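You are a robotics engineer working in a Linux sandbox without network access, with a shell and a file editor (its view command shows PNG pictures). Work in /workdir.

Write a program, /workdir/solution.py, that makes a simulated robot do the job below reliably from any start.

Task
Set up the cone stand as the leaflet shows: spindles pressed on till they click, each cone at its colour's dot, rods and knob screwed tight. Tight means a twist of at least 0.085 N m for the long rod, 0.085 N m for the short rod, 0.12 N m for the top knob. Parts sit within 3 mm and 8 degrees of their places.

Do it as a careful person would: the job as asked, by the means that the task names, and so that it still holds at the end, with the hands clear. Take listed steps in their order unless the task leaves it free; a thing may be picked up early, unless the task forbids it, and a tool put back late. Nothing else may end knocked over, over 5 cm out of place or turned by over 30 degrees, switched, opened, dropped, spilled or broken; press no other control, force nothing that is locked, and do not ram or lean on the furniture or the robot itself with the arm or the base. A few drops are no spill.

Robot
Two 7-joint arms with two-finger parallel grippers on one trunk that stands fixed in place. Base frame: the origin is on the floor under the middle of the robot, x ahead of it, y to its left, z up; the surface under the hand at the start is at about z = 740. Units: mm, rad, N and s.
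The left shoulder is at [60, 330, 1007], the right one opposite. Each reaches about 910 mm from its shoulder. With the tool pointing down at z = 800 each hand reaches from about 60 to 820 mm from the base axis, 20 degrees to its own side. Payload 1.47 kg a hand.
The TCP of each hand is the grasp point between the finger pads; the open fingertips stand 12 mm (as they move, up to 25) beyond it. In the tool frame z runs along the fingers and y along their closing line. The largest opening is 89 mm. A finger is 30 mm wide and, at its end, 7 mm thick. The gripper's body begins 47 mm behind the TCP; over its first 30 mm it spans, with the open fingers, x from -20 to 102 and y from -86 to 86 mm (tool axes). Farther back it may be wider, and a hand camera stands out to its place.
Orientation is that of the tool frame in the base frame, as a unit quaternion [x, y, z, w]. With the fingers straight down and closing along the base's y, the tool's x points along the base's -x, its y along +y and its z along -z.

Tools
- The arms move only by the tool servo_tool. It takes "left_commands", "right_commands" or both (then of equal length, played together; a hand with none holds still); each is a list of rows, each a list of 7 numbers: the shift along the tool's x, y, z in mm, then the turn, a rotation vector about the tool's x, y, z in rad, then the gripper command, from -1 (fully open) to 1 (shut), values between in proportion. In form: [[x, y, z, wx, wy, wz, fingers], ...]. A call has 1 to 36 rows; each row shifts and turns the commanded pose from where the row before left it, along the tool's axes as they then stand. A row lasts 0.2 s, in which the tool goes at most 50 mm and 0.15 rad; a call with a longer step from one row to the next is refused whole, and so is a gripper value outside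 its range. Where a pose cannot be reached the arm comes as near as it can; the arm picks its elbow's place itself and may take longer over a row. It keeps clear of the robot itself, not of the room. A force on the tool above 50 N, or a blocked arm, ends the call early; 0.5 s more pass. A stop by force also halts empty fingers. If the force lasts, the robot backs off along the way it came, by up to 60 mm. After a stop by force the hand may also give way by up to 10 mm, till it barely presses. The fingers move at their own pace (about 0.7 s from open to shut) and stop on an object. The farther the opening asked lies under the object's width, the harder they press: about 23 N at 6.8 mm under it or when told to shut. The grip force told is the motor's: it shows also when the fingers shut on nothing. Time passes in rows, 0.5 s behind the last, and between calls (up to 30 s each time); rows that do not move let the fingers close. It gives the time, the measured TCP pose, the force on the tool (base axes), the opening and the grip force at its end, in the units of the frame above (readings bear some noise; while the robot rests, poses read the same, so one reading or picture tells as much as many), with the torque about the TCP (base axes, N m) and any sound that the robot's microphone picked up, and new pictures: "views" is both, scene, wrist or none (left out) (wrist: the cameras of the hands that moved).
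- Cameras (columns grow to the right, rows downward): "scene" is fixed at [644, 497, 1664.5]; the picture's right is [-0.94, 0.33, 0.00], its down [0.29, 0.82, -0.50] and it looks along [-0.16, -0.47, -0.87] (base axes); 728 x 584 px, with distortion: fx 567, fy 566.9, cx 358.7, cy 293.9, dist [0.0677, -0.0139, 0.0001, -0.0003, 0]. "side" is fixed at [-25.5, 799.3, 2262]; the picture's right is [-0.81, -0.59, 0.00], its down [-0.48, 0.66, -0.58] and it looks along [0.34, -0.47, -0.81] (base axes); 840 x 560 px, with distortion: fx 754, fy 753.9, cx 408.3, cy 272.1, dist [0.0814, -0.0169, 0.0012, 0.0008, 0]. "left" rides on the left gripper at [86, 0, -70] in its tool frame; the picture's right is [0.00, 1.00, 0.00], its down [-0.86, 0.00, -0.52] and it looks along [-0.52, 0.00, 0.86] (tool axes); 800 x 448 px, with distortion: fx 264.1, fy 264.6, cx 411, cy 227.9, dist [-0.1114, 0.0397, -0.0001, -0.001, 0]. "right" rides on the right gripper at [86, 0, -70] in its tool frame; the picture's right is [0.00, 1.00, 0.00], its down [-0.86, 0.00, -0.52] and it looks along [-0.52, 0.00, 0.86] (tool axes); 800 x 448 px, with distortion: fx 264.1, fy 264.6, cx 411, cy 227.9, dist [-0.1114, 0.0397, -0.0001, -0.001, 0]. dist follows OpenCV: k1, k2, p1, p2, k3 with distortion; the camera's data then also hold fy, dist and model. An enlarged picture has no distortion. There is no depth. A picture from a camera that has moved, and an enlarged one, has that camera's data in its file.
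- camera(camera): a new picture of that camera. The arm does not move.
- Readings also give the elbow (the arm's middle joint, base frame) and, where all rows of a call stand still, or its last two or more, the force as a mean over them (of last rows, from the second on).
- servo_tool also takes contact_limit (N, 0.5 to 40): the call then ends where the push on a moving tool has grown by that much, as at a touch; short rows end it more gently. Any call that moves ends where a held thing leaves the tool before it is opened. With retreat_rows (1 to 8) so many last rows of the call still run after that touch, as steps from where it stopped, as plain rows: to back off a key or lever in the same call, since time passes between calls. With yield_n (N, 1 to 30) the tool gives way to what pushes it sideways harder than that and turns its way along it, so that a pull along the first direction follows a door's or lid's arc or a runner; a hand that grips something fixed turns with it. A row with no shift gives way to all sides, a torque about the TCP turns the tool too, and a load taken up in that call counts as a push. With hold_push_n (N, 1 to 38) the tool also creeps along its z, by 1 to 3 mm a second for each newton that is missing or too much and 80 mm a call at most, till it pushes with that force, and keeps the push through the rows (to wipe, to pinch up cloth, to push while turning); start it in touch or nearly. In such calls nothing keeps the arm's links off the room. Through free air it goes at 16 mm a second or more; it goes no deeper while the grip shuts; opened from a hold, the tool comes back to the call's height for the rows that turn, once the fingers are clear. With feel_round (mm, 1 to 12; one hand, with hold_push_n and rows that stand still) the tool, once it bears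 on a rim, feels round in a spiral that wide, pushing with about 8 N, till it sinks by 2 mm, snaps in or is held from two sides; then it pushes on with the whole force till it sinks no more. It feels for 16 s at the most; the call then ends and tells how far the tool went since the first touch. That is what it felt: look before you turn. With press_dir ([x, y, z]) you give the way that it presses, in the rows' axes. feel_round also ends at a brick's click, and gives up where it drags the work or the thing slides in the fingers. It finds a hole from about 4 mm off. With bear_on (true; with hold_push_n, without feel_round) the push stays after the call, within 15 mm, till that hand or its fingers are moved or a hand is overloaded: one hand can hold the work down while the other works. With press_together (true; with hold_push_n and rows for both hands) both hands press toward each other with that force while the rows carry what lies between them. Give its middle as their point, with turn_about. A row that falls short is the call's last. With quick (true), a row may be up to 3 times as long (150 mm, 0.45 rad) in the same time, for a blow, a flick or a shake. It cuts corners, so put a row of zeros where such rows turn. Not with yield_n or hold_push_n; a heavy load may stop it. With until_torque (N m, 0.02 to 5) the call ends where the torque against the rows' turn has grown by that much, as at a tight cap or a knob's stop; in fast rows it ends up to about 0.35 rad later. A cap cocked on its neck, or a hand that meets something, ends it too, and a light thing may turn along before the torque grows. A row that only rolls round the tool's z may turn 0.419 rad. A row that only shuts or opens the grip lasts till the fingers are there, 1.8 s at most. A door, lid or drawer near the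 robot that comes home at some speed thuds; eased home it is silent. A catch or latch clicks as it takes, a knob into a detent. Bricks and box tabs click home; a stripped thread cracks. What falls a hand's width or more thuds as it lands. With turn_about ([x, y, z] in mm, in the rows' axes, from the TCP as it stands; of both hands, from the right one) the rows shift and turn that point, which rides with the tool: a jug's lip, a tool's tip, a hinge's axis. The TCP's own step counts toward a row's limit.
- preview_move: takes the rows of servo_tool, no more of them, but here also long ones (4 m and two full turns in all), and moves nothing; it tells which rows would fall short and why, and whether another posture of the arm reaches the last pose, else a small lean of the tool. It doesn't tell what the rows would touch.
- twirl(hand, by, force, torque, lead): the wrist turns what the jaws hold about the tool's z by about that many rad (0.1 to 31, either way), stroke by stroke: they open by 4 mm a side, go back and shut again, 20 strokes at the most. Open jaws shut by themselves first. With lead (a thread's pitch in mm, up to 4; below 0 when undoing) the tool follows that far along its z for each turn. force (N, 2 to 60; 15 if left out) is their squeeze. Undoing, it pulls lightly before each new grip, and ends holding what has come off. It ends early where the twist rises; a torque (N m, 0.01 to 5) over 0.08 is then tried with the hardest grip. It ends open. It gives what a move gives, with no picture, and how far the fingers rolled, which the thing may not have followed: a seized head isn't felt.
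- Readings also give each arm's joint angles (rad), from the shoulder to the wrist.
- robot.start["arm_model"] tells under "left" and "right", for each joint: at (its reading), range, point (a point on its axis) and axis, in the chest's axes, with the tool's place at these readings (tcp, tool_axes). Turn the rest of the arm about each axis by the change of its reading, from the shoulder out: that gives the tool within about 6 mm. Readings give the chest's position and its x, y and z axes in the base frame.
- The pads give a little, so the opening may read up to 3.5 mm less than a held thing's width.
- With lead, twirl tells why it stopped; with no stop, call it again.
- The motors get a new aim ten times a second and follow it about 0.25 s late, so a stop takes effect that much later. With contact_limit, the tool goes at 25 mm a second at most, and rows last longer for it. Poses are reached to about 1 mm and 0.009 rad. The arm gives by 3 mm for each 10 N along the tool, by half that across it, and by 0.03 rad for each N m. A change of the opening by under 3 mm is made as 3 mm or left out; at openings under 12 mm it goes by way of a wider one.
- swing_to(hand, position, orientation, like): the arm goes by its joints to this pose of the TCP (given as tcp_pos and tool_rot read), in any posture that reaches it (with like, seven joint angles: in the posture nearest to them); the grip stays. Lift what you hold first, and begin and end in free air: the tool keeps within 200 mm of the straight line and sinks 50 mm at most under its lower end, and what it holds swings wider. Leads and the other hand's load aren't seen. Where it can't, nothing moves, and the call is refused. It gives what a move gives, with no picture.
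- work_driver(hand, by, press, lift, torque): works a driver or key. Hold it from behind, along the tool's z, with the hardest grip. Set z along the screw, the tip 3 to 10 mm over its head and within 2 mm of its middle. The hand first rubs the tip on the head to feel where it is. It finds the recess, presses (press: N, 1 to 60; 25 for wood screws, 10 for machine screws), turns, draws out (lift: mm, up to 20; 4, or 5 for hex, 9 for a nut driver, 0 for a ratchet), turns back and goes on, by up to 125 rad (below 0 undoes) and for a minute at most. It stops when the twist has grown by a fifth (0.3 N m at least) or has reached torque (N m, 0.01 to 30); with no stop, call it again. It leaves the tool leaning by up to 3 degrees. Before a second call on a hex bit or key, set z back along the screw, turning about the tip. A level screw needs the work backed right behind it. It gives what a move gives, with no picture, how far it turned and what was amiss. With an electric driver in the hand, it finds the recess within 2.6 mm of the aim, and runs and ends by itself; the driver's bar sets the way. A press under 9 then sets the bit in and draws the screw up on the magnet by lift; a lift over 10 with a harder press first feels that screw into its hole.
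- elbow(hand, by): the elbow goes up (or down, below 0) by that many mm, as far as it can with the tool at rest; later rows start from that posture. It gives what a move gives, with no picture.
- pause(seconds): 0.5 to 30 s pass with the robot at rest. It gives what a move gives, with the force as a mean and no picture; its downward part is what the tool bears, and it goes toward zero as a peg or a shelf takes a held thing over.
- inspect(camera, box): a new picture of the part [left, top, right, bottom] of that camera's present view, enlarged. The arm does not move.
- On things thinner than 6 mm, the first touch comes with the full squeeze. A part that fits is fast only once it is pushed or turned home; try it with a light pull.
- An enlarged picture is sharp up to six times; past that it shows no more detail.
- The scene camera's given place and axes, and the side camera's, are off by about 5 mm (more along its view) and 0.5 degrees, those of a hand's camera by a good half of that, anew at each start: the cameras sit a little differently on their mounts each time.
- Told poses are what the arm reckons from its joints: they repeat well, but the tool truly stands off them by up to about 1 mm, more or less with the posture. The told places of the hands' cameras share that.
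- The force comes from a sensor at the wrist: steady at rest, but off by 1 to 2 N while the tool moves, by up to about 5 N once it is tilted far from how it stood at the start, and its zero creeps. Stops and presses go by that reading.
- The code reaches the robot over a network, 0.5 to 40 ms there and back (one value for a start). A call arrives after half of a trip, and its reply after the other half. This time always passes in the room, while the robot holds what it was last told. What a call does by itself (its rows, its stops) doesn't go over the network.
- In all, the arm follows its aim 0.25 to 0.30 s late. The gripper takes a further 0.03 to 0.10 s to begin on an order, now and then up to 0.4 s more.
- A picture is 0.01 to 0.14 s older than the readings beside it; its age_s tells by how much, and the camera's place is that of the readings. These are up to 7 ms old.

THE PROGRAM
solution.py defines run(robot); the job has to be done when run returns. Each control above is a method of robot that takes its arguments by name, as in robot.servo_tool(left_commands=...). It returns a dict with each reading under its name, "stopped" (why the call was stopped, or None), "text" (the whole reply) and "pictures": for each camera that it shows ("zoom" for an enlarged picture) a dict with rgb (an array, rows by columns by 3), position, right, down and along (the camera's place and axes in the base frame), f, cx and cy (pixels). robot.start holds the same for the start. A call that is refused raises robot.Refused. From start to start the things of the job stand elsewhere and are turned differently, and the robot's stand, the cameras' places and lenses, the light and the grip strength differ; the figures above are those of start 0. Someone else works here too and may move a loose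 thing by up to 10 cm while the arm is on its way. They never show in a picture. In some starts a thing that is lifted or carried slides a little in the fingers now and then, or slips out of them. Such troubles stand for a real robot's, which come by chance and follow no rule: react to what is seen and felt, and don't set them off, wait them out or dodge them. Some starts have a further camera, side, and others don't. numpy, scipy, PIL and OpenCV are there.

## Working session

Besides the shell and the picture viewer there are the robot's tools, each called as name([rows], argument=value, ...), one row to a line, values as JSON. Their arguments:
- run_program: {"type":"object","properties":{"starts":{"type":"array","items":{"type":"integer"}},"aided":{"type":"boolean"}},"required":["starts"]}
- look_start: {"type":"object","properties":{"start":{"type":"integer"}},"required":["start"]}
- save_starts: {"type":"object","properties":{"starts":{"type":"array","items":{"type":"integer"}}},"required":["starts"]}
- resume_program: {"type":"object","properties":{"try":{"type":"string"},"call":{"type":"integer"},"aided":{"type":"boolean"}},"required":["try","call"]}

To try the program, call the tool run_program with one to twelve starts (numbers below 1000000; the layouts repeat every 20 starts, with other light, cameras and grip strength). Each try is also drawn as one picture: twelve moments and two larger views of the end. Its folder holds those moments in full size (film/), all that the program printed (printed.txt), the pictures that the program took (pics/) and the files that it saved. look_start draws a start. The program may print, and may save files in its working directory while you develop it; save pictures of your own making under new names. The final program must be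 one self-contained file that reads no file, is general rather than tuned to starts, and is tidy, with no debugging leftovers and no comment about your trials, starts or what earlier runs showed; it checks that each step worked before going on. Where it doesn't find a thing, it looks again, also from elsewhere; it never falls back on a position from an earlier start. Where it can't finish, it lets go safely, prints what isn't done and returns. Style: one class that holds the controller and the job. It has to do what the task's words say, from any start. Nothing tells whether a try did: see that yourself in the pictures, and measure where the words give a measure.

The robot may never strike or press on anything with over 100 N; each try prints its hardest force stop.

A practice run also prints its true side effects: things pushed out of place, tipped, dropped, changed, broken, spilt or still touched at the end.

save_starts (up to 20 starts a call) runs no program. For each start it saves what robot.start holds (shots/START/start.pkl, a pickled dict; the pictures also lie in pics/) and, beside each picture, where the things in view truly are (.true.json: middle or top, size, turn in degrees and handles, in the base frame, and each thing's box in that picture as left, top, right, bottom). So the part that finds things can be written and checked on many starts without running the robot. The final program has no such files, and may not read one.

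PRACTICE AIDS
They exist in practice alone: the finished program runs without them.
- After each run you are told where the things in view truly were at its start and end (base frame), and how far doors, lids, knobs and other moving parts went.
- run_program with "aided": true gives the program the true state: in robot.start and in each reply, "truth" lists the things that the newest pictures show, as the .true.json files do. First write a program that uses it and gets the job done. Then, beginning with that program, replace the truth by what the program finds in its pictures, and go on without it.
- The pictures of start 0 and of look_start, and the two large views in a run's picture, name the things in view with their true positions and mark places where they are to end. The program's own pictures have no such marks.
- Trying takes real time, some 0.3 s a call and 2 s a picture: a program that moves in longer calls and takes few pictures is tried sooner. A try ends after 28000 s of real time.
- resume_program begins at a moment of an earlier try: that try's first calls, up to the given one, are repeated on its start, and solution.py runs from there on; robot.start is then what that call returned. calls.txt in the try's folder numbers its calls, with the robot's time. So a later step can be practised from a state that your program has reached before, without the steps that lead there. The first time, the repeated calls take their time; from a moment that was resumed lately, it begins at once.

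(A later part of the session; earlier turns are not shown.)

```bash
cd /workdir; cat src/b_arm.py
```

```text
# ---------------------------------------------------------------- the arms

SIDES = {"left": 1, "right": -1}
OTHER = {"left": "right", "right": "left"}
FULL_OPENING = 88.7
CAMERA_PLACE = np.array([86.5, 0, -69.7])
CAMERA_AXES = np.array([[0, 1, 0], [-0.8549, 0, -0.5188], [-0.5188, 0, 0.8549]])
SIGHT = np.array([-np.sin(16 * DEG), 0, np.cos(16 * DEG)])
UPPER_ARM, FOREARM, WRIST_LENGTH, WRIST_OFFSET = 297.7, 351.1, 247.0, 76.0
UPPER_ARM_CRANK, FOREARM_CRANK = 10.2 * DEG, 12.7 * DEG


def shoulder(hand):
    return np.array([60.0, 330.0 * SIDES[hand], 1007.0])


def tool_down(yaw, lean=0.0):
    """Fingers down, the camera looking toward `yaw`; a lean swings the fingers that way too."""
    return turn(UP * yaw) @ turn([0, -lean, 0]) @ np.diag([-1.0, 1, -1])


def tip_length(opening):
    """How far the fingertips stand beyond the TCP."""
    return np.sqrt(55.0 ** 2 - (opening / 2 - 8.15) ** 2) - 29.7


def neutral_frame(hand, position, z):
    """The tool's axes with the last joint about in the middle of its range."""
    out = unit((position - 150 * z - shoulder(hand)) * [1, 1, 0]) + 0.4 * UP
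    x = unit(out - (out @ z) * z)
    return np.c_[x, np.cross(z, x), z]


def roll_of(hand, position, axes):
    """About how far the last joint is from its middle; the arm's own side has more room."""
    x = neutral_frame(hand, position, axes[:, 2]).T @ axes[:, 0]
    bias = SIDES[hand] * 15 * DEG
    return wrapped(np.arctan2(x[1], x[0]) - bias) + bias


def spare_reach(hand, position, axes):
    z = axes[:, 2]
    span = position - WRIST_LENGTH * z - shoulder(hand)
    return UPPER_ARM + FOREARM - np.hypot(span @ z, np.linalg.norm(span - (span @ z) * z) - WRIST_OFFSET)


def posture(hand, position, axes):
    """The joint angles that reach a pose with the elbow up."""
    side, z = SIDES[hand], axes[:, 2]
    frame = neutral_frame(hand, position, z)
    crank = frame[:, 0]
    for _ in range(3):
        wrist = position - WRIST_LENGTH * z - WRIST_OFFSET * crank - shoulder(hand)
        span, out = np.linalg.norm(wrist), unit(wrist * [1, 1, 0])
        at_shoulder, at_wrist = (np.arccos(min(1, max(-1, (a ** 2 + span ** 2 - b ** 2) / (2 * a * span))))
                                 for a, b in ((UPPER_ARM, FOREARM), (FOREARM, UPPER_ARM)))
        upper, lower = np.arcsin(wrist[2] / span) + np.array([at_shoulder + UPPER_ARM_CRANK, -at_wrist - FOREARM_CRANK])
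        forearm = np.cos(lower) * out + np.sin(lower) * UP
        crank = unit(forearm - (forearm @ z) * z)
    twist = np.arctan2(z[1] * out[0] - z[0] * out[1], z @ (np.sin(lower) * out - np.cos(lower) * UP))
    roll = roll_of(hand, position, axes) - np.arctan2(crank @ frame[:, 1], crank @ frame[:, 0])
    return np.array([-side * np.arctan2(out[1], out[0]), np.pi / 2 - upper, 0, upper - lower,
                     -side * twist, np.arccos(forearm @ z), -side * roll])


def wrist_locks(joints):
    """Whether a posture is at or past the straight wrist, where the arm has to flip."""
    return joints[5] < 0.22 or abs(joints[4]) > 2.2


def gripper_boxes(opening):
    """The gripper as boxes (low corner, high corner) in the tool frame."""
    tip, half = tip_length(opening), opening / 2
    boxes = [((-20, -38, -80), (20, 38, -47)), ((-38, -42, -250), (38, 42, -80)), ((-62, -26, -135), (-30, 26, -80))]
    for width, inner, outer, low, high in ((15, 0, 7, 0, 16), (15, 0, 13, 16, 36), (13, 3, 22, 36, 48), (13, 0, 36, 48, 72)):
        boxes += [((-width, half + inner, tip - high), (width, half + outer, tip - low)),
                  ((-width, -half - outer, tip - high), (width, -half - inner, tip - low))]
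    return np.array(boxes + [((30, -8, -135), (72, 8, -78)), ((70, -16, -100), (106, 16, -53))], float)


def box_corners(boxes):
    picks = np.array(np.meshgrid([0, 1], [0, 1], [0, 1])).reshape(3, -1).T
    return boxes[:, picks, np.arange(3)]


def hand_surface(position, axes, opening):
    """Points all over a gripper."""
    shares = np.array(list(product(np.linspace(0, 1, 4), np.linspace(0, 1, 4), np.linspace(0, 1, 7))))
    points = [low + shares * (high - low) for low, high in gripper_boxes(opening)]
    return position + np.vstack(points) @ axes.T


def clearance(position, axes, opening, hold, cloud):
    """How near (up to 30 mm) the gripper, and any part in it, comes to the points of a cloud."""
    boxes = gripper_boxes(opening)
    if hold is None:
        cloud = cloud[cloud[:, 2] > position[2] + (box_corners(boxes) @ axes[2]).min() - 1]
    local = (cloud - position) @ axes
    local = local[(abs(local - [20, 0, -45]) < [150, 125, 240]).all(axis=1)]
    gaps = np.maximum(np.maximum(boxes[:, 0] - local[:, None], local[:, None] - boxes[:, 1]), 0)
    room = np.sqrt((gaps ** 2).sum(axis=2).min(initial=900))
    if hold is not None:
        room = min(room, distance_to(hold, local).min(initial=30))
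        if hold.kind == "ring":
            height = (local - hold.foot) @ hold.axis
            outward = np.linalg.norm(local - point_on(hold, height), axis=1) - RING_RADIUS - RING_WIRE
            room = min(room, np.hypot(np.maximum(outward, 0), height).min(initial=30))
    return float(room)


def strain(hand, position, axes):
    """How awkward a pose is for an arm; infinite where it won't do."""
    spare, roll = spare_reach(hand, position, axes), abs(roll_of(hand, position, axes))
    inward = np.linalg.norm((position - WRIST_LENGTH * axes[:, 2] - shoulder(hand))[:2])
    if spare < 4 or roll > 2.65 or inward < 150 or SIDES[hand] * position[1] < -240:
        return np.inf
    joints = posture(hand, position, axes)
    if wrist_locks(joints) or abs(joints[6]) > 2.8:
        return np.inf
    return max(0, 30 - spare) / 10 + 0.15 * roll ** 2 + max(0, 280 - inward) / 40 + 6 * max(0, 0.55 - joints[5])


def squeeze(room):
    """The cost of passing an obstacle that closely."""
    return max(0, 14 - room) / 4 + 20 * (room < 2.5)


def stop_pose(hand, stop):
    """A stop on a route is a position, the fingers' direction and the wrist's roll."""
    position, z, roll = stop
    return position, neutral_frame(hand, position, z) @ turn(UP * roll)


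def stops_along(route, step):
    """Stops at most `step` apart along a route's straight legs; a radian counts as 110 mm."""
    stops = []
    for (a, a_z, a_roll), (b, b_z, b_roll) in zip(route, route[1:]):
        tilt = turn_vector(swing(a_z, b_z))
        count = int(np.ceil(max(np.linalg.norm(b - a), 110 * (abs(b_roll - a_roll) + np.linalg.norm(tilt))) / step - 0.005))
        stops += [(a + w * (b - a), turn(w * tilt) @ a_z, a_roll + w * (b_roll - a_roll)) for w in np.arange(1, count + 1) / max(count, 1)]
    return stops


def raised(hand, stop, height):
    """A stop lifted to some height, and drawn in toward the shoulder as far as the arm's reach demands."""
    position = np.r_[stop[0][:2], max(height, stop[0][2])]
    inward = unit((shoulder(hand) - position) * [1, 1, 0])
    for _ in range(40):
        if position[2] == stop[0][2] or spare_reach(hand, *stop_pose(hand, (position, *stop[1:]))) > 6:
            break
        position = position + 8 * inward
    return (position, *stop[1:])


def routes(hand, start, goal, lowest, detours):
    """Ways from stop to stop that cross at some height or above it, the shortest first."""
    found = [[start, goal]] if np.linalg.norm((goal[0] - start[0])[:2]) < 60 or min(start[0][2], goal[0][2]) >= lowest else []
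    halfway = (unit(start[1] + goal[1]), (start[2] + goal[2]) / 2)
    for height in max(lowest, min(start[0][2], goal[0][2])) + np.array([0, 20, 45, 70, 100, 135, 175, 220, 280]):
        for detour in [[]] + [[raised(hand, (np.r_[spot[:2], 0], *halfway), height)] for spot in detours]:
            found.append([start, raised(hand, start, height), *detour, raised(hand, goal, height), goal])
    return sorted(found, key=lambda route: sum(np.linalg.norm(b[0] - a[0]) for a, b in zip(route, route[1:])))


def vantage(hand, target, eye, yaw):
    """The tool's pose that puts its camera at an eye point, or as near as it can, looking at a target."""
    outward = (eye - shoulder(hand)) * [1, 1, 0]
    eye = eye + unit(outward) * max(0, 400 - np.linalg.norm(outward))
    for _ in range(40):
        axes = swing(tool_down(yaw) @ SIGHT, unit(target - eye)) @ tool_down(yaw)
        position = eye - axes @ CAMERA_PLACE
        if spare_reach(hand, position, axes) > 20:
            break
        eye = eye - 15 * unit(outward)
    return position, axes


# ---------------------------------------------------------------- grasps

# tips: how far above its foot the fingertips hold a part from its top end; width: the part's width there;
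# room: the opening that clears it; cover: how much of its foot end the fingers may hide to pass it to the other hand.
GRIPS = {
    "spindle": Record(tips=32, width=8, room=24, cover=19),
    "pad": Record(tips=1.5, width=50, room=66, cover=0),
    "holder": Record(tips=16, width=29.5, room=46, cover=12),
    "long rod": Record(tips=70, width=18, room=36, cover=55),
    "short rod": Record(tips=38, width=18, room=36, cover=33),
    "cone": Record(tips=60, width=38.5, room=58, cover=42),
    "ring": Record(tips=6, width=22, room=40, cover=0),
    "knob": Record(tips=2.5, width=28, room=46, cover=6),
}
FINGER_HALF = 15.0
SPINS = np.arange(0, 360, 10) * DEG
STANDING = np.cos(37 * DEG)


def grasp(tip, axes, width, room, covered):
    """A grasp, given by where the middle of the fingertips' edge comes to be once they shut."""
    return Record(position=tip - axes[:, 2] * tip_length(width), axes=axes, width=width, room=room, covered=covered)


def top_grasp(thing, spin, lean, tips=0.0):
    """From the part's top end, as it is fitted; the fingers may lean in their own plane for reach."""
    grip = GRIPS[thing.kind]
    axes = frame_about(thing.axis) @ tool_down(spin, lean)
    aside = 7.0 if lean and grip.tips < 8 else 0.0
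    height = max(tips, grip.tips, 1.5 + (FINGER_HALF - aside) * abs(np.sin(lean)))
    return grasp(point_on(thing, height) + axes[:, 0] * aside, axes, grip.width, grip.room, 0)


def foot_grasp(thing, spin, lean):
    """From the foot end of a part that stands upside down."""
    cover = GRIPS[thing.kind].cover
    width = 2 * radius_at(thing.kind, 1.0)
    return grasp(point_on(thing, cover), frame_about(-thing.axis) @ tool_down(spin, lean), width, width + 18, cover)


def side_grasp(thing, floor, way, pitch, rock, cover, lift):
    """Across a lying part, the fingers hiding it up to `cover` from its foot; None where they can't get below its axis."""
    along = way * unit(thing.axis * [1, 1, 0])
    axes = np.c_[along, np.cross(along, UP), -UP] @ turn([rock, 0, 0]) @ turn([0, pitch, 0])
    width = 2 * radius_at(thing.kind, np.linspace(max(cover - 2 * FINGER_HALF, 1), cover, 30)).max()
    centre = point_on(thing, cover - FINGER_HALF)
    centre[2] = max(min(centre[2], point_on(thing, np.clip(cover - FINGER_HALF, 0, SHAPES[thing.kind].length))[2]), floor + width / 2)
    slant = FINGER_HALF * abs(np.sin(pitch)) + (width / 2 + 10) * abs(np.sin(rock))
    depth = min(centre[2] - floor - 1.5 - slant, 12) - lift
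    covered = cover if abs(pitch) < 0.3 else np.inf
    return grasp(centre + axes[:, 2] * depth / -axes[2, 2], axes, width, width + 14, covered) if depth > 2 else None


def can_pass(kind, covered):
    """Whether a grasp leaves enough of a part's top end free for the other hand."""
    return covered <= max(GRIPS[kind].cover, GRIPS[kind].tips - 3)


def grasp_styles(thing, floor, lean):
    """The ways to take a loose part, each as a cost and a function that gives the grasp from the part's pose."""
    if thing.axis[2] > STANDING:
        return [(0, partial(top_grasp, spin=spin, lean=lean)) for spin in SPINS]
    if thing.axis[2] < -STANDING:
        return [(-6 * tilt, partial(foot_grasp, spin=spin, lean=tilt)) for spin in SPINS for tilt in (0, -15 * DEG)]
    grip, length = GRIPS[thing.kind], SHAPES[thing.kind].length
    covers = {grip.cover - 10, grip.cover - 6, grip.cover, max(grip.cover, grip.tips - 4), length / 2 + FINGER_HALF, length + 10}
    pitches, rocks = (0, -0.25, 0.25, -0.5, 0.5, -0.75, 0.75), (0, -0.14, 0.14, -0.3, 0.3, -0.5, 0.5)
    return [(6 * abs(pitch) + 10 * abs(rock) + lift / 2
             + (abs(cover - grip.cover) / 6 if can_pass(thing.kind, cover) and abs(pitch) < 0.3 else 10),
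             partial(side_grasp, floor=floor, way=way, pitch=pitch, rock=rock, cover=cover, lift=lift))
            for way, pitch, rock, cover, lift in product((1, -1), pitches, rocks, covers, (0, 2.5, 4.5, 8)) if cover > 4]


def approach(thing, grip):
    """The direction from which the fingers come to a part."""
    return thing.axis if thing.axis[2] > STANDING else -grip.axes[:, 2]


def hover_over(thing, grip):
    """The place above a grasp from which the fingertips clear the part and the camera sees it well."""
    way = approach(thing, grip)
    return grip.position + way / way[2] * (surface(thing)[:, 2].max() + 62 - grip.position[2])


def hold_of(thing, position, axes):
    """A part as the fingers hold it: in the tool's frame, and centred between them."""
    hold = carried(thing, -axes.T @ position, axes.T)
    axis = unit(hold.axis * [1, 0, 1])
    return moved(hold, foot=hold.foot * [1, 0, 1], axis=axis, up=axis if axis[2] < -0.8 < thing.axis[2] - 1 else axes[2], cover=(), shown=WHOLE)


def upright_pose(hold, foot, spin):
    """The tool's pose that stands a held part with its foot at some place."""
    axes = turn(UP * spin) @ swing(tool_down(0) @ hold.axis, UP) @ tool_down(0)
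    return foot - axes @ hold.foot, axes


def sighting_pose(position, axes, height):
    """Above a pose and a little behind it, so that the camera sees past a held part."""
    return position + UP * (height + 22) - 28 * unit(axes[:, 0] * [1, 1, 0]), axes


# ---------------------------------------------------------------- the steps

# seat: the height of a part's foot over the plate; mate: what it goes onto, and that thing's seat;
# twist (N m): the least that counts as tight, and what is aimed at. The rods get more than the knob, which turns them too.
FITS = {
    "spindle": Record(seat=0, mate="stud", mate_seat=0, twist=None),
    "pad": Record(seat=0, mate="spindle", mate_seat=0, twist=None),
    "holder": Record(seat=12, mate="spindle", mate_seat=0, twist=None),
    "long rod": Record(seat=0, mate="centre stud", mate_seat=0, twist=(0.11, 0.18)),
    "short rod": Record(seat=95, mate="long rod", mate_seat=0, twist=(0.11, 0.18)),
    "cone": Record(seat=9, mate="holder", mate_seat=12, twist=None),
    "ring": Record(seat=157.8, mate="short rod", mate_seat=95, twist=None),
    "knob": Record(seat=175.8, mate="short rod", mate_seat=95, twist=(0.14, 0.16)),
}
AT_CORNERS = ("spindle", "pad", "holder", "cone")
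RING_DRAG = 2 * DEG  # tightening the knob turns the rods, and the ring on them, back by about this much


def entry_of(kind):
    """How far above its seat a part first meets what it goes onto."""
    fit = FITS[kind]
    return (SHAPES["spindle"].length if kind == "cone" else fit.mate_seat + SHAPES[fit.mate].length) - fit.seat


class Mishap(Exception):
    """A step went wrong in a way that a fresh look may put right."""
```

```bash
cd /workdir; cat src/c_base.py
```

```text
class ConeStand:
    """The controller and the job."""

    def __init__(self, robot):
        self.robot = robot
        self.now = dict(robot.start)
        self.lens = {hand: robot.start["pictures"][hand] for hand in SIDES}
        self.fix = {hand: np.zeros(6) for hand in SIDES}
        self.white = {hand: np.full(3, 220.0) for hand in SIDES}
        self.jaws = {hand: -1.0 for hand in SIDES}
        self.aim = {hand: self.pose(hand) for hand in SIDES}
        self.holds = {hand: None for hand in SIDES}
        self.world = Record(plate=part("plate", [560, 0, 740 + PLATE_THICK], yaw=0.0),
                            trays=[], walls=[], easel=np.zeros((0, 3)), pegs=[], loose=[], mistaken=[], blocked=[])
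        self.steps = None
        self.clicked = False

    # ------------------------------------------------------------ moving

    def call(self, tool, **arguments):
        reply = getattr(self.robot, tool)(**arguments)
        self.now.update(reply)
        self.clicked |= any(line.startswith("heard") and "snap" in line for line in reply["text"].splitlines())
        return reply

    def pose(self, hand):
        return np.array(self.now[hand + "_tcp_pos"], float), Rotation.from_quat(self.now[hand + "_tool_rot"]).as_matrix()

    def opening(self, hand):
        return self.now[hand + "_opening"]

    def roll(self, hand):
        return -SIDES[hand] * self.now[hand + "_joint angles"][6]

    def in_hand(self, hand):
        return carried(self.holds[hand], *self.pose(hand))

    def check_holds(self):
        for hand, hold in self.holds.items():
            if hold and self.opening(hand) < max(FULL_OPENING * (1 - self.jaws[hand]) / 2 + 1, 0.4 * hold.width):
                self.holds[hand] = None
                raise Mishap(f"the {hold.kind} slipped out of the fingers")

    def still(self, hand, count):
        return [[0.0] * 6 + [self.jaws[hand]] for _ in range(count)]

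    def servo(self, hand, rows, **options):
        for first in range(0, len(rows), 36):
            batch = rows[first:first + 36]
            reply = self.call("servo_tool", views="none", **{hand + "_commands": batch}, **options)
            self.follow_aim(hand, batch, bool(reply["stopped"]) or "hold_push_n" in options)
            self.check_holds()
            if reply["stopped"]:
                break
        return reply

    def follow_aim(self, hand, rows, broken_off):
        """Keeps track of the commanded pose, which the tool only follows to within its joints' play."""
        position, axes = self.aim[hand]
        path = [(position, axes)]
        for row in rows:
            position, axes = position + axes @ row[:3], axes @ turn(row[3:6])
            path.append((position, axes))
        told, told_axes = self.pose(hand)
        if broken_off:
            position, axes = min(path, key=lambda p: np.linalg.norm(p[0] - told) + 200 * np.linalg.norm(p[1] - told_axes))
            way = path[-1][0] - path[0][0]
            way = unit(way) if np.linalg.norm(way) > 0.1 else axes[:, 2]
            position = position + way * (way @ (told - position))
        off, off_turn = told - position, turn_vector(told_axes @ axes.T)
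        share = 0.3 if np.linalg.norm(path[-1][0] - path[0][0]) > 25 else 0.0
        self.aim[hand] = (position + off * (1 if np.linalg.norm(off) > 3 else share),
                          turn(off_turn * (1 if np.linalg.norm(off_turn) > 0.02 else share / 3)) @ axes)

    def move(self, hand, position, axes=None, step=30.0, **options):
        """A short, straight move."""
        start, start_axes = self.aim[hand]
        shift = start_axes.T @ (position - start)
        rotation = np.zeros(3) if axes is None else turn_vector(start_axes.T @ axes)
        count = int(max(np.linalg.norm(shift) / step, np.linalg.norm(rotation) / 0.14)) + 1
        rows = [[*map(float, np.r_[shift @ turn(rotation * i / count), rotation] / count), self.jaws[hand]] for i in range(count)]
        return self.servo(hand, rows, **options)

    def shift(self, hand, by, **options):
        return self.move(hand, self.aim[hand][0] + by, **options)

    def move_exactly(self, hand, position, axes):
        self.move(hand, position, axes)
        for _ in range(2):
            told, told_axes = self.pose(hand)
            if np.linalg.norm(position - told) > 0.25 or np.linalg.norm(axes - told_axes) > 0.006:
                self.shift(hand, position - told, axes=axes @ told_axes.T @ self.aim[hand][1])

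    def feel_along(self, hand, goal, enough, limit=4):
        """Goes gently straight toward a goal till it meets something. Gives whether it got within some distance of it.

        A stop farther off is tried again, as the force reading wavers while the tool moves.
        """
        way = unit(goal - self.pose(hand)[0])
        for _ in range(3):
            self.shift(hand, way * (way @ (goal - self.pose(hand)[0])), step=4, contact_limit=limit)
            if way @ (goal - self.pose(hand)[0]) <= enough:
                return True
        return False

    def swing_arm(self, hand, stop):
        """A move by the joints that keeps the elbow up."""
        position, axes = stop_pose(hand, stop)
        like, roll = posture(hand, position, axes), -SIDES[hand] * stop[2]
        like[4:] = (0, 0, roll) if wrist_locks(like) else (like[4], like[5], np.clip(roll + wrapped(like[6] - roll), -3, 3))
        try:
            self.call("swing_to", hand=hand, position=position.tolist(), like=like.tolist(),
                      orientation=Rotation.from_matrix(axes).as_quat().tolist())
            self.aim[hand] = self.pose(hand)
            self.check_holds()
        except self.robot.Refused:
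            self.move(hand, position, axes)

    def obstacles(self, hand=None, but=None):
        """Points on all that a hand might run into; on the other hand too if it's said which one moves."""
        world, plate = self.world, self.world.plate
        clouds = [surface(thing) for thing in world.loose + world.pegs + parts_on(plate) if thing is not but]
        clouds += [rim_of(tray, margin, 80)[0] for tray in world.trays for margin in (0, RIM_WIDTH)]
        clouds += [on_plate(plate, grid(PLATE_HALF, 9)), on_plate(plate, np.vstack([CORNERS * STUD_OFFSET + 8 * UP, 10 * UP]))]
        clouds += [hand_surface(*self.pose(OTHER[hand]), self.opening(OTHER[hand]))] if hand else []
        return np.vstack(clouds + [world.easel])

    def plan_route(self, hand, position, axes):
        """The shortest way to a pose that keeps clear of everything, and by how much it falls short of that, if at all.

        A load is carried low. An empty hand crosses over all loose things nearby, as they may have been moved.
        """
        here, here_axes = self.pose(hand)
        cloud, hold, opening = self.obstacles(hand), self.holds[hand], self.opening(hand)
        start = (here, here_axes[:, 2], self.roll(hand) + wrapped(roll_of(hand, here, here_axes) - self.roll(hand)))
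        goal = (position, axes[:, 2], roll_of(hand, position, axes))
        ends = [(stop[0], clearance(*stop_pose(hand, stop), opening, hold, cloud) - 1) for stop in (start, goal)]

        def shortfall(stop):
            pose = stop_pose(hand, stop)
            needed = min(16, *(room + 0.15 * np.linalg.norm(stop[0] - end) for end, room in ends))
            return max(needed - clearance(*pose, opening, hold, cloud), -spare_reach(hand, *pose) - 3)

        line, centre = np.linspace(here, position, 12)[:, :2], self.world.plate.foot
        tops = [surface(thing)[:, 2].max() for thing in self.world.loose
                if not hold and np.linalg.norm(line - thing.foot[:2], axis=1).min() < 190]
        lowest = max(tops + [centre[2]]) + 17 + max(30, hold.foot[2] if hold else 0)
        detours = [centre + 150 * heading(a * DEG) for a in (90, 135, 180, 225, 270)] + [(here + position) / 2 - [130, 0, 0]]
        best = (None, np.inf)
        for route in routes(hand, start, goal, lowest, detours):
            worst = 0.0
            for stop in stops_along(route, 14):
                worst = max(worst, shortfall(stop))
                if worst >= best[1]:
                    break
            best = min(best, (route, worst), key=lambda option: option[1])
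            if worst == 0:
                break
        return best

    def travel(self, hand, position, axes):
        route, shortfall = self.plan_route(hand, position, axes)
        if shortfall > 13:
            raise Mishap("there's no clear way for the arm")
        for stop in stops_along(route, 150):
            self.swing_arm(hand, stop)
        self.call("pause", seconds=0.5)
        self.aim[hand] = self.pose(hand)
        if np.linalg.norm(self.pose(hand)[0] - position) > 10:
            raise Mishap("the arm didn't get where it was sent")

    def park(self, hand):
        place = np.array([400.0, 370.0 * SIDES[hand], 1060.0])
        if np.linalg.norm(self.pose(hand)[0] - place) > 10:
            self.travel(hand, place, tool_down(np.pi))

    def set_jaws(self, hand, opening):
        self.jaws[hand] = float(np.clip(1 - 2 * opening / FULL_OPENING, -1, 1))
        self.servo(hand, self.still(hand, 1))

    def let_go(self, hand, opening):
        self.holds[hand] = None
        self.set_jaws(hand, opening)

    # ------------------------------------------------------------ looking

    def look(self, hand, points, margin=12):
        """An enlarged picture of some points, from where the hand now is."""
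        position, axes = self.pose(hand)
        lens = self.lens[hand]
        size = np.array(lens["rgb"].shape[1::-1])
        q = ((np.reshape(points, (-1, 3)) - position) @ axes - CAMERA_PLACE) @ CAMERA_AXES.T
        flat = np.clip(q[:, :2] / np.maximum(q[:, 2:], 1), -1.5, 1.5)
        square = (flat ** 2).sum(axis=1, keepdims=True)
        pixels = flat * (1 + lens["dist"][0] * square + lens["dist"][1] * square ** 2) * lens["f"] + [lens["cx"], lens["cy"]]
        half = size / 2 * np.clip(((np.ptp(pixels, axis=0) + 2 * margin) / size).max(), 1 / 5.5, 1)
        centre = np.clip((pixels.min(axis=0) + pixels.max(axis=0)) / 2, half, size - half)
        box = [float(v) for v in np.r_[centre - half, centre + half]]
        return self.view_of(hand, self.call("inspect", camera=hand, box=box)["pictures"]["zoom"], self.opening(hand), self.fix[hand])

    def view_of(self, hand, picture, opening, fix):
        """A hand camera's picture, with the tool's pose and the pixels that its own gripper covers."""
        view = make_view(picture, fix)
        view.white = self.white[hand]
        view.axes = Rotation.from_matrix(np.c_[picture["right"], picture["down"], picture["along"]] @ CAMERA_AXES).as_matrix()
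        view.position = picture["position"] - view.axes @ CAMERA_PLACE
        view.blind = np.zeros(view.rgb.shape[:2], np.uint8)
        for corners in box_corners(gripper_boxes(opening)[np.r_[0, 3:11]]):
            pixels = np.clip(project(view, view.position + corners @ view.axes.T), -3e4, 3e4)
            cv2.fillConvexPoly(view.blind, cv2.convexHull(pixels.astype(np.int32)), 1)
        return view
```

```bash
cd /workdir; cat src/d_job.py
```

```text
    def look_at(self, hand, thing, margin=10):
        return self.look(hand, (surface(thing)[:, None] + margin * CORNERS).reshape(-1, 3), 0)

    def go_to_see(self, hand, target, eye, yaw=np.pi):
        """Takes a hand's camera to an eye point, or higher where something is in the way."""
        self.park(OTHER[hand])
        cloud = self.obstacles(hand)
        poses = [vantage(hand, target, eye + UP * lift, yaw) for lift in range(0, 160, 20)]
        clear = (pose for pose in poses if clearance(*pose, self.opening(hand), self.holds[hand], cloud) > 20)
        self.travel(hand, *next(clear, poses[-1]))

    def wide_view(self, hand):
        """The part of the camera's picture that the fingers leave free."""
        rows, columns = self.lens[hand]["rgb"].shape[:2]
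        left = float(np.clip(self.lens[hand]["cx"] - 0.306 * columns, 0, 0.388 * columns))
        picture = self.call("inspect", camera=hand, box=[left, 0.0, left + 0.612 * columns, 0.612 * rows])["pictures"]["zoom"]
        return self.view_of(hand, picture, self.opening(hand), self.fix[hand])

    def find_plate(self, hand):
        """Looks for the plate from above where it was, then from further places."""
        plate = self.world.plate
        for dx, dy in ((0, 0), (-90, 130), (-90, -130), (60, 0)):
            target = plate.foot + [dx, dy, 0]
            self.go_to_see(hand, target, target + [-20, 40 * SIDES[hand], 375])
            view = self.wide_view(hand)
            found = search_plate(view, plate, 260, np.arange(-45, 45, 5) * DEG)
            if found.score > 0.7:
                ray = found.foot - view.eye
                found = moved(found, foot=found.foot + ray / ray[2] * (plate.foot[2] - found.foot[2]))
                self.world.plate = refine([view], found, slack=(3, 3, 0.01), lean=0.001)
                return
        raise Mishap("the plate isn't in sight")

    def calibrate(self, hand):
        """Finds how a hand's camera sits on its mount from views of the plate. Gives those views."""
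        side = SIDES[hand]
        for _ in range(3):
            centre, views = self.world.plate.foot, []
            for dx, dy, yaw in ((-170, 0, 20), (-20, 20, 50), (-30, -140, 90), (70, 0, 180), (-80, 40, 180), (-30, 150, 270)):
                self.go_to_see(hand, centre, centre + [dx, dy * side, 240], yaw * side * DEG)
                views.append(self.look(hand, centre + 100 * CORNERS, 0))
            fix, plate, misfit = mounting_error(views, self.world.plate)
            if misfit < 0.7:
                views = [self.view_of(hand, view.picture, self.opening(hand), fix) for view in views]
                whites = [colour_at(view, on_plate(plate, grid(60, 15))) for view in views]
                self.white[hand] = np.median([white for white in whites if white is not None], axis=0)
                self.fix[hand], self.world.plate = fix, plate
                return [moved(view, white=self.white[hand]) for view in views]
            self.find_plate(hand)
        raise Mishap(f"the {hand} camera can't be calibrated")

    def dot_colours(self, views):
        """The colour of the dot at each of the plate's corners."""
        places = on_plate(self.world.plate, CORNERS * DOT_OFFSET)
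        seen = [[colour_name(200 * shade(view, rgb)) for view in views for rgb in [colour_at(view, place + circle(4, 8)[0])]
                 if rgb is not None] for place in places]
        return max(permutations(COLOURS), key=lambda order: sum(names.count(name) for names, name in zip(seen, order)))

    def survey(self, lost=None, resting=None):
        """Looks over the whole table and notes the trays, the leaflet and every loose part.

        `lost` is a kind of part that may have fallen, and `resting` one part that is known already.
        """
        world, views = self.world, []
        for hand, side in SIDES.items():
            stations = [(170, 70, 130, 130), (170, 70, 340, 340), (40, 40, 360, 360), (40, 40, 150, 150),
                        (-90, -70, 130, 130), (-90, -70, 340, 340), (-220, -170, 360, 360), (-220, -170, 150, 150)]
            further = [(0, -60, 0, 50), (0, 60, 0, 50), (-170, -130, -10, 20), (290, 100, 250, 240), (250, 70, 470, 370)]
            for dx, eye_dx, dy, eye_dy in stations + (further if lost else []):
                self.go_to_see(hand, world.plate.foot + [dx, dy * side, -10], world.plate.foot + [eye_dx, eye_dy * side, 320])
                views.append(self.wide_view(hand))
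        world.trays, world.walls = find_trays_and_leaflet(views, world.plate)
        world.easel = np.vstack([world.easel[:0]] + [easel_points(wall, world.plate.foot[2] - PLATE_THICK) for wall in world.walls])
        wanted = {kind: sum(step.kind == kind for step in self.steps) for kind in SURE}
        world.loose = find_parts(views, world, [resting] if resting else [], wanted, lost)

    def seated(self, step, seat):
        """A step's part as it should sit, with the fitted parts that may hide it."""
        cover = [thing for thing in parts_on(self.world.plate)
                 if thing.kind != "pad" and 20 < np.linalg.norm((thing.foot - seat)[:2]) < 80]
        return part(step.kind, seat, colour=step.colour, cover=cover)

    def find_on_seat(self, step):
        """A step's part if it is on its seat or part of the way down onto it, else None."""
        thing, entry, views = self.seated(step, self.seat_of(step)), entry_of(step.kind), []
        hand = "left" if thing.foot[1] > 0 else "right"
        for dy in (-45, 45):
            self.go_to_see(hand, middle(thing), point_on(thing, SHAPES[step.kind].length + 190) + [-50, dy, 0])
            views.append(self.look(hand, stacked(surface(thing), (0, entry)), 25))
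        seen = settle(views, best_fit(views, [thing], stacked(grid(4, 1), np.arange(0, entry + 2, 2)), 1.0), 1.5)
        return seen if seen.score > SURE[step.kind] - 0.1 and seen.colour == step.colour else None

    # ------------------------------------------------------------ planning

    def seat_of(self, step):
        return on_plate(self.world.plate, step.foot)

    def plan_seating(self, hand, hold, step):
        """The cost of the best way to hold a part over its seat, and the tool's spin about the upright for that."""
        cloud, seat, entry = self.obstacles(), self.seat_of(step), entry_of(step.kind)
        spins = SPINS
        if hold.spoke.any():
            has, wants = upright_pose(hold, seat, 0)[1] @ hold.spoke, turn(UP * self.world.plate.yaw) @ step.spoke
            spins = np.arctan2(wants[1], wants[0]) - np.arctan2(has[1], has[0]) + np.arange(3) * 2 * np.pi / 3

        def cost(spin):
            pose = upright_pose(hold, seat, spin)
            sighting = sighting_pose(*pose, entry)
            effort = max(strain(hand, *pose), strain(hand, pose[0] + UP * (entry + 14), pose[1]), strain(hand, *sighting))
            if effort == np.inf:
                return effort
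            return (effort + squeeze(clearance(*pose, GRIPS[step.kind].room, None, cloud))
                    + squeeze(clearance(*sighting, GRIPS[step.kind].width, hold, cloud) - 4))

        return min((cost(spin), spin) for spin in spins)

    def plan_pick(self, hand, thing, lean):
        """The cost of the best grasp of a loose part, and a function that gives that grasp from the part's pose."""
        world, cloud = self.world, self.obstacles(but=thing)
        floor = float(floor_at(world, point_on(thing, np.array([0, 10.0]))).min())
        best = (np.inf, None)
        for cost, style in sorted(grasp_styles(thing, floor, lean), key=lambda option: option[0]):
            grip = style(thing) if cost < best[0] else None
            if grip is None or strain(hand, grip.position, grip.axes) == np.inf:
                continue
            places = (grip.position, hover_over(thing, grip))
            cost += max(strain(hand, place, grip.axes) for place in places)
            cost += 20 * (hand_surface(grip.position, grip.axes, grip.width)[:, 2].min() < floor - 0.5)
            cost += sum(6 for other in world.blocked if np.linalg.norm(other.position - grip.position) < 5
                        and abs(other.axes[:, 1] @ grip.axes[:, 1]) > 0.85)
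            if cost < best[0] and min(clearance(place, grip.axes, grip.room, None, world.easel) for place in places) > 4:
                cost += squeeze(min(clearance(place, grip.axes, gap, None, cloud)
                                    for place, gap in zip(places + places[:1], (grip.room, grip.room, grip.width))))
                best = min(best, (cost, style), key=lambda option: option[0])
        return best

    def plan_fetch(self, step):
        """Which hand takes which part, and how. A part that doesn't stand goes by way of the other hand."""
        things = [thing for thing in self.world.loose if (thing.kind, thing.colour) == (step.kind, step.colour)]
        things = [thing for thing in things if np.linalg.norm((thing.foot - self.seat_of(step))[:2]) < 10] or things
        if not things:
            self.world.mistaken.clear()
            raise Mishap(f"no {step.name} is in sight")
        sample_part, plans, picks = part(step.kind, np.zeros(3)), [], {}
        for hand, lean in product(SIDES, np.arange(0, -31, -10) * DEG):
            grip = top_grasp(sample_part, 0, lean)
            may_fit = lean == 0 or step.kind in AT_CORNERS
            seating = self.plan_seating(hand, hold_of(sample_part, grip.position, grip.axes), step)[0] if may_fit else np.inf
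            for number, thing in enumerate(things):
                stands = thing.axis[2] > STANDING
                picker, key = (hand, (hand, number, lean)) if stands else (OTHER[hand], (hand, number))
                if key not in picks:
                    picks[key] = self.plan_pick(picker, thing, lean)
                doubt = 30 * max(0, SURE[step.kind] - thing.score)
                in_the_way = within(moved(self.world.plate, half=PLATE_HALF), middle(thing))
                cost = picks[key][0] + min(seating, 40) - 7 * lean + doubt + (not stands) - 15 * in_the_way
                plans.append(Record(cost=cost, hand=hand, picker=picker, thing=thing, style=picks[key][1], lean=lean, direct=seating < 40))
        plan = min(plans, key=lambda plan: plan.cost)
        if plan.cost == np.inf:
            raise Mishap(f"the {step.name} is out of reach")
        return plan

    def plan_handover(self, giver, lean):
        """The giver's pose that offers its part, top end first, and a function that gives the other hand's grasp."""
        taker, hold = OTHER[giver], self.holds[giver]
        cloud, tips = self.obstacles(), hold.covered + 3
        options = []
        for height, rise in product((930, 1000, 1070), (45 * DEG, 20 * DEG, 0)):
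            axis = np.array([0, SIDES[taker] * np.cos(rise), np.sin(rise)])
            thing = part(hold.kind, [430, 0, height] - axis * 10, axis)
            styles = [partial(top_grasp, spin=spin, lean=lean, tips=tips) for spin in SPINS[::3]]
            takes = [(strain(taker, grip.position, grip.axes), grip, style) for style in styles for grip in [style(thing)]]
            takes = [(effort + squeeze(clearance(grip.position, grip.axes, grip.room, None, cloud) - 16), grip, style)
                     for effort, grip, style in takes if effort < np.inf]
            for spin in SPINS[::3]:
                axes = frame_about(axis) @ turn(UP * spin) @ frame_about(hold.axis).T
                position = thing.foot - axes @ hold.foot
                effort = strain(giver, position, axes) + 4 * (axes[2, 2] + 1) + 4 * (1 - axis[2]) + (height - 930) / 200
                if effort == np.inf or axes[2, 2] > 0.1 or axes[1, 2] * SIDES[giver] > -0.2:
                    continue
                effort += squeeze(clearance(position, axes, hold.width, hold, cloud) - 16)
                body = hand_surface(position, axes, hold.width + 16)
                options += [(effort + more + 3 * abs(axes[:, 1] @ grip.axes[:, 1])
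                             + squeeze(clearance(grip.position, grip.axes, grip.room, None, body)),
                             (position, axes), style) for more, grip, style in takes]
        if not options:
            raise Mishap(f"the {hold.kind} can't be passed on")
        return min(options, key=lambda option: option[0])[1:]

    # ------------------------------------------------------------ taking and putting down

    def close_on(self, hand, thing, grip, away):
        """Goes in along a direction to a grasp, shuts the fingers and checks that they hold the part."""
        gap = (self.pose(hand)[0] - grip.position) @ away
        self.move_exactly(hand, grip.position + away * gap, grip.axes)
        if not self.feel_along(hand, self.pose(hand)[0] - away * gap, 3, limit=5):
            self.shift(hand, away * gap)
            self.world.blocked.append(grip)
            raise Mishap(f"the fingers met something beside the {thing.kind}")
        pose = self.pose(hand)
        self.set_jaws(hand, grip.width - 4.5 if thing.kind == "pad" else 0)
        if not -3.5 < self.opening(hand) - grip.width < 3:
            self.set_jaws(hand, grip.room)
            self.shift(hand, away * gap)
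            raise Mishap(f"the fingers missed the {thing.kind}")
        self.holds[hand] = moved(hold_of(thing, *pose), width=self.opening(hand), covered=grip.covered)

    def sight_part(self, hand, thing, play, hinge=None):
        """A part's pose from close by; from a second place too where its height isn't sure."""
        views = [self.look_at(hand, thing)]
        if play:
            position, axes = self.pose(hand)
            cloud = self.obstacles(hand)
            places = [position + axes @ [0, y, -25] for y in (60, -60)]
            self.move(hand, max(places, key=lambda place: min(spare_reach(hand, place, axes),
                                                              clearance(place, axes, self.opening(hand), None, cloud))))
            views.append(self.look_at(hand, thing))
            self.move(hand, position)
        return settle(views, thing, play, hinge)

    def pick(self, hand, thing, style):
        """Looks closely at a loose part and shuts the fingers on it."""
        world, grip = self.world, style(thing)
        self.park(OTHER[hand])
        self.set_jaws(hand, grip.room)
        self.travel(hand, hover_over(thing, grip), grip.axes)
        seen = self.sight_part(hand, thing, height_play(world, thing))
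        if seen.score < SURE[thing.kind] - 0.1:
            seen = max(seen, self.sight_part(hand, moved(thing, play=6.0), 6.0), key=lambda fit: fit.score)
        if seen.score < SURE[thing.kind] - 0.2 or seen.colour != thing.colour:
            world.mistaken.append(thing)
            raise Mishap(f"the {thing.kind} isn't where it was")
        world.loose = [seen if other is thing else other for other in world.loose]
        if abs(seen.axis[2]) < 0.995:
            cost, style = self.plan_pick(hand, seen, style.keywords.get("lean", 0) * (seen.axis[2] > STANDING))
< truncated lines 237-250 >
...      self.travel(giver, *pose)
        thing = self.in_hand(giver)
        grip = style(thing)
        self.set_jaws(taker, grip.room)
        self.travel(taker, grip.position + thing.axis * (SHAPES[thing.kind].length - GRIPS[thing.kind].tips + 35), grip.axes)
        thing, hinge = moved(thing, shown=(thing.covered, np.inf)), self.pose(giver)[1][:, 1]
        seen = self.sight_part(taker, thing, 2.0, hinge)
        if seen.score < 0.5:
            seen = max(seen, self.sight_part(taker, thing, 8.0, hinge), key=lambda fit: fit.score)
        self.close_on(taker, seen, style(seen), seen.axis)
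        self.let_go(giver, self.opening(giver) + 16)
        self.shift(giver, -70 * self.pose(giver)[1][:, 2])

    def put_down(self, hand):
        """Sets a held part on a free spot of a tray or the table: standing if it's held from its top, else as it was."""
        world, hold, cloud = self.world, self.holds[hand], self.obstacles()
        known = cv2.convexHull(np.float32(np.vstack([on_plate(world.plate, CORNERS * PLATE_HALF)]
                                                    + [rim_of(tray, 0, 9)[0] for tray in world.trays])[:, :2]))
        body = surface(hold) - middle(hold)
        radius = np.linalg.norm(np.cross(body, hold.up), axis=1).max()
        level = moved(hold, foot=middle(hold) + hold.up * (body @ hold.up).min(), axis=hold.up)
        options = []
        for spot in world.plate.foot + grid(360, 20):
            spot[2] = floor_at(world, spot)
            room = np.linalg.norm((cloud - spot)[cloud[:, 2] < spot[2] + 120, :2], axis=1).min() - radius
            if inside(known, spot) > 45 and room > 12:
                for position, axes in (upright_pose(level, spot, spin) for spin in SPINS[::4]):
                    cost = strain(hand, position + 30 * UP, axes) + np.linalg.norm(spot[:2] - [450, 0]) / 60 - min(room, 45) / 15
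                    options.append((cost + 1.5 * (spot[2] < world.plate.foot[2] - PLATE_THICK + 1), position, axes))
        options = sorted(options, key=lambda option: option[0])[:60]
        if not options or options[0][0] == np.inf:
            raise Mishap(f"there's no room to put the {hold.kind} down")
        _, position, axes = min(options, key=lambda o: o[0] + squeeze(clearance(o[1], o[2], hold.width + 16, None, cloud)))
        self.park(OTHER[hand])
        self.travel(hand, position + 30 * UP, axes)
        self.feel_along(hand, position - 22 * UP, 25)
        thing = self.in_hand(hand)
        world.loose.append(moved(thing, foot=thing.foot + UP * (position[2] - self.pose(hand)[0][2]), score=1.0, play=0.0))
        self.let_go(hand, hold.width + 16)
        self.shift(hand, UP * 60, step=15)

    def fetch(self, step):
        """Gets a part into a hand that can fit it, by way of the table if need be. Gives that hand."""
        for _ in range(4):
            plan = self.plan_fetch(step)
            hand = plan.picker
            self.pick(hand, plan.thing, plan.style)
            on_a_seat = within(moved(self.world.plate, half=PLATE_HALF), plan.thing.foot)
            self.shift(hand, UP * max(30, (entry_of(step.kind) + 12) * on_a_seat), step=10)
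            if hand != plan.hand and can_pass(step.kind, self.holds[hand].covered):
                self.hand_over(hand, plan.lean)
                hand = plan.hand
            if hand == plan.hand and plan.direct:
                return hand
            self.put_down(hand)
        raise Mishap(f"no hand can bring the {step.name} to its place")

    # ------------------------------------------------------------ fitting

    def sight_seat(self, hand, step):
        """Brings the held part near its seat. Gives the seat as this hand sees it, and the tool's spin."""
        fit = FITS[step.kind]
        for _ in range(3):
            self.park(OTHER[hand])
            cost, spin = self.plan_seating(hand, self.holds[hand], step)
            if cost == np.inf:
                break
            seat = self.seat_of(step)
            self.travel(hand, *sighting_pose(*upright_pose(self.holds[hand], seat, spin), entry_of(step.kind)))
            if has_slid(self.look_at(hand, self.in_hand(hand)), self.holds[hand]):
                raise Mishap(f"the {step.kind} slid in the fingers")
            mate = part(fit.mate, seat + UP * (fit.mate_seat - fit.seat))
            mate.cover = [self.in_hand(hand)] + [thing for thing in parts_on(self.world.plate) if thing.kind != mate.kind
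                                                 and np.linalg.norm((thing.foot - seat)[:2]) < 80]
            view = self.look_at(hand, mate, 12)
            seen = settle([view], best_fit([view], [mate], grid(6, 0.8), 0.8), 0)
            if seen.score > (0.35 if np.linalg.norm(seen.foot - mate.foot) < 2 else 0.45):
                error = (seen.foot - mate.foot) * [1, 1, 0]
                self.world.plate = moved(self.world.plate, foot=self.world.plate.foot + error / 2)
                return seat + error, spin
            self.find_plate(OTHER[hand])
        raise Mishap(f"the place for the {step.name} isn't found")

    def rise_over(self, hand, seat):
        return self.in_hand(hand).foot[2] - seat[2]

    def push(self, hand, force):
        """Pushes straight down in small steps, against the arm's sideways give, till a click or some force; then eases off."""
        start, rest = self.pose(hand)[0], np.array(self.now[hand + "_ft_force"])
        sent = start
        for _ in range(36):
            load = self.now[hand + "_ft_force"] - rest
            if self.clicked or load[2] > force:
                break
            step = (start + 0.25 * load - self.pose(hand)[0]) * [0.8, 0.8, 0] - 1.5 * UP
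            sent = sent + step
            self.shift(hand, step)
        self.shift(hand, self.pose(hand)[0] - sent)
        self.aim[hand] = self.pose(hand)

    def press_home(self, hand):
        """Presses a spindle on till it clicks; feels round for the stud if it doesn't."""
        self.push(hand, 24)
        if not self.clicked:
            self.servo(hand, self.still(hand, 6), hold_push_n=20, feel_round=4, press_dir=(-self.pose(hand)[1][2]).tolist())
        if not self.clicked:
            self.push(hand, 36)

    def twist(self, hand):
        return -float(self.pose(hand)[1][:, 2] @ self.now[hand + "_ft_torque"])

    def tighten(self, hand, twist):
        """Turns on in small steps till the held part takes a twist, slips or turns freely again. Gives the greatest twist."""
        twists = [0.0]
        while self.roll(hand) < 2.95 and max(twists) < twist and len(twists) < (25 if max(twists[-2:]) > 0.035 else 5):
            self.servo(hand, [[0, 0, 0, 0, 0, 0.05, 1.0]] + self.still(hand, 1))
            twists.append(self.twist(hand))
        return max(twists)

    def screw_tight(self, hand, seat, least, aim):
        """Turns the held part stroke by stroke till it takes a twist; leaves the fingers open."""
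        width, stalls = self.holds[hand].width, 0
        self.holds[hand] = None
        for _ in range(18):
            rows = [[0, 0, 0, 0, 0, 0.4, 1.0]] * max(1, int((2.6 - self.roll(hand)) / 0.4))
            reached = self.tighten(hand, aim) if self.servo(hand, rows, hold_push_n=3, until_torque=0.06)["stopped"] else 0
            height, cut_short = self.pose(hand)[0][2] + 0.3, reached < aim and self.roll(hand) > 2.9
            self.set_jaws(hand, width + 10)
            if reached - self.twist(hand) >= least and not cut_short:
                return True
            stalls += reached > 0.06
            self.servo(hand, [[0, 0, 0, 0, 0, -0.4, self.jaws[hand]]] * int((self.roll(hand) + (2.9 if stalls < 3 else 1)) / 0.4))
            axes = self.pose(hand)[1]
            self.move_exactly(hand, np.r_[seat[:2], height], swing(axes[:, 2], -UP) @ axes)
            if stalls == 3:
                return self.twirl_tight(hand, least)
            self.set_jaws(hand, 0)
            if abs(self.opening(hand) - width) > 3:
                break
        return False

    def twirl_tight(self, hand, twist):
        """Finishes with the hardest grip where the fingers' usual one slips."""
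        reply = self.call("twirl", hand=hand, by=3.0, force=40, torque=twist + 0.01, lead=1.0)
        self.aim[hand] = self.pose(hand)
        self.jaws[hand] = 1 - 2 * self.opening(hand) / FULL_OPENING
        return "torque asked" in (reply["stopped"] or "")

    def lower(self, hand, seat, enough):
        """Lowers the held part till it bears on something. Gives whether it got within some height of its seat."""
        return self.feel_along(hand, self.pose(hand)[0] - UP * (self.rise_over(hand, seat) + 3), enough + 3)

    def slip_on(self, hand, step):
        """Gets the held part onto what it goes on, feeling round where it meets a rim. Gives the seat."""
        entry = entry_of(step.kind)
        enough = entry + 2 if step.kind == "spindle" else entry - 2 if FITS[step.kind].twist else 3.0
        for _ in range(3):
            seat, spin = self.sight_seat(hand, step)
            position, axes = upright_pose(self.holds[hand], seat, spin)
            self.move_exactly(hand, position + UP * (entry + 14), axes)
            if self.lower(hand, seat, enough):
                return seat
            self.servo(hand, self.still(hand, 3), hold_push_n=8, feel_round=4, press_dir=(-axes[2]).tolist())
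            if self.rise_over(hand, seat) <= enough or self.lower(hand, seat, enough):
                return seat
            self.move(hand, position + UP * (entry + 20), axes, step=10)
        raise Mishap(f"the {step.name} won't go on")

    def withdraw(self, hand, kind, seat):
        self.let_go(hand, GRIPS[kind].room)
        height = seat[2] + SHAPES[kind].length + 30 + tip_length(GRIPS[kind].width)
        for _ in range(2):
            if self.pose(hand)[0][2] < height - 3:
                self.shift(hand, UP * (height - self.pose(hand)[0][2]), step=12)

    def fasten(self, hand, step, seat):
        """Presses or screws the held part home and lets go."""
        twist = FITS[step.kind].twist
        tight = self.screw_tight(hand, seat, *twist) if twist else self.press_home(hand)
        self.withdraw(hand, step.kind, seat)
        if not (tight if twist else self.clicked):
            raise Mishap(f"the {step.name} isn't fast")

    def leave_seated(self, hand, step, seat):
        """Lets go of a part that only rests on its seat and looks at it. A cone has play, so it is set again if off centre."""
        hold, axes = self.holds[hand], self.aim[hand][1]
        for tries_left in (2, 1, 0):
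            if step.kind == "cone":
                self.shift(hand, UP * 3)
                self.move_exactly(hand, seat + UP * 3 - axes @ hold.foot, axes)
                self.lower(hand, seat, 3.0)
            self.withdraw(hand, step.kind, seat)
            thing = self.seated(step, seat)
            seen = settle([self.look_at(hand, thing)], thing, 0)
            off = np.linalg.norm((seen.foot - seat)[:2])
            if seen.score < SURE[step.kind] - 0.25 or off > 6:
                break
            if step.kind != "cone" or off < (1.6 if tries_left else 2.6):
                return
            if tries_left:
                self.close_on(hand, seen, Record(**{**vars(top_grasp(seen, 0, 0)), "position": seen.foot - axes @ hold.foot, "axes": axes}), UP)
                hold = self.holds[hand]
        raise Mishap(f"the {step.name} doesn't sit right")

    def fit(self, step, resting):
        """Fits one part. `resting` is that part if it already rests on or over its seat."""
        seat, fastened = self.seat_of(step), step.kind == "spindle" or FITS[step.kind].twist
        straight = resting is not None and angle(resting.axis, UP) < 6 * DEG
        home = straight and np.linalg.norm(resting.foot - seat) < 2.8 and (self.clicked or not fastened)
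        if straight and fastened and not home:
            plan = self.plan_fetch(step)
            self.pick(plan.hand, plan.thing, plan.style)
            self.fasten(plan.hand, step, self.in_hand(plan.hand).foot)
        elif not home:
            hand = self.fetch(step)
            (self.fasten if fastened else self.leave_seated)(hand, step, self.slip_on(hand, step))
        self.world.loose = [thing for thing in self.world.loose if thing is not resting]
        self.world.plate.parts += (step,)
        self.clicked = False

    def empty_hands(self):
        for hand in SIDES:
            if self.holds[hand]:
                self.put_down(hand)

    def recover(self, step):
        """Empties the hands and takes a fresh look at everything. Gives the step's part if it is on its seat."""
        self.empty_hands()
        self.world.loose.append(self.seated(step, self.seat_of(step)))
        self.find_plate("right")
        resting = self.find_on_seat(step)
        self.survey(step.kind, resting)
        return resting

    # ------------------------------------------------------------ the job

    def list_steps(self, colours):
        """The parts in the leaflet's order, each at its place on the plate; the farthest corners come first."""
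        corners = sorted(zip(CORNERS, colours), key=lambda corner: -on_plate(self.world.plate, corner[0]) @ [1, -0.3, 0])
        front = unit(sum(corner for corner, colour in corners if colour in ("yellow", "red")))
        return [part(kind, corner * STUD_OFFSET + UP * fit.seat, name=f"{kind} for the {colour} corner" if colour else kind,
                     colour=colour if kind == "cone" else None, spoke=turn(UP * RING_DRAG) @ front * (kind == "ring"))
                for kind, fit in FITS.items() for corner, colour in (corners if kind in AT_CORNERS else [(np.zeros(3), None)])]

    def get_ready(self):
        self.find_plate("left")
        self.steps = self.list_steps(self.dot_colours(self.calibrate("left") + self.calibrate("right")))
        self.survey()

    def work(self):
        """Goes through the steps; after a mishap it looks afresh and tries the step again."""
        mishaps = 0
        while self.steps != [] and mishaps < 7:
            try:
                if self.steps is None:
                    self.get_ready()
                else:
                    self.fit(self.steps[0], self.recover(self.steps[0]) if mishaps else None)
                    self.steps.pop(0)
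                mishaps = 0
            except (Mishap, self.robot.Refused, ValueError) as mishap:
                print(f"Trouble: {mishap}.")
                mishaps += 1

    def run(self):
        self.work()
        for action in (self.empty_hands, partial(self.park, "left"), partial(self.park, "right")):
            try:
                action()
            except (Mishap, self.robot.Refused) as mishap:
                print(f"Trouble: {mishap}.")
        if self.steps == []:
            print("The cone stand is set up.")
        else:
            print("Not done:", ", ".join(step.name for step in self.steps) if self.steps else "the whole job")


def run(robot):
    ConeStand(robot).run()
```

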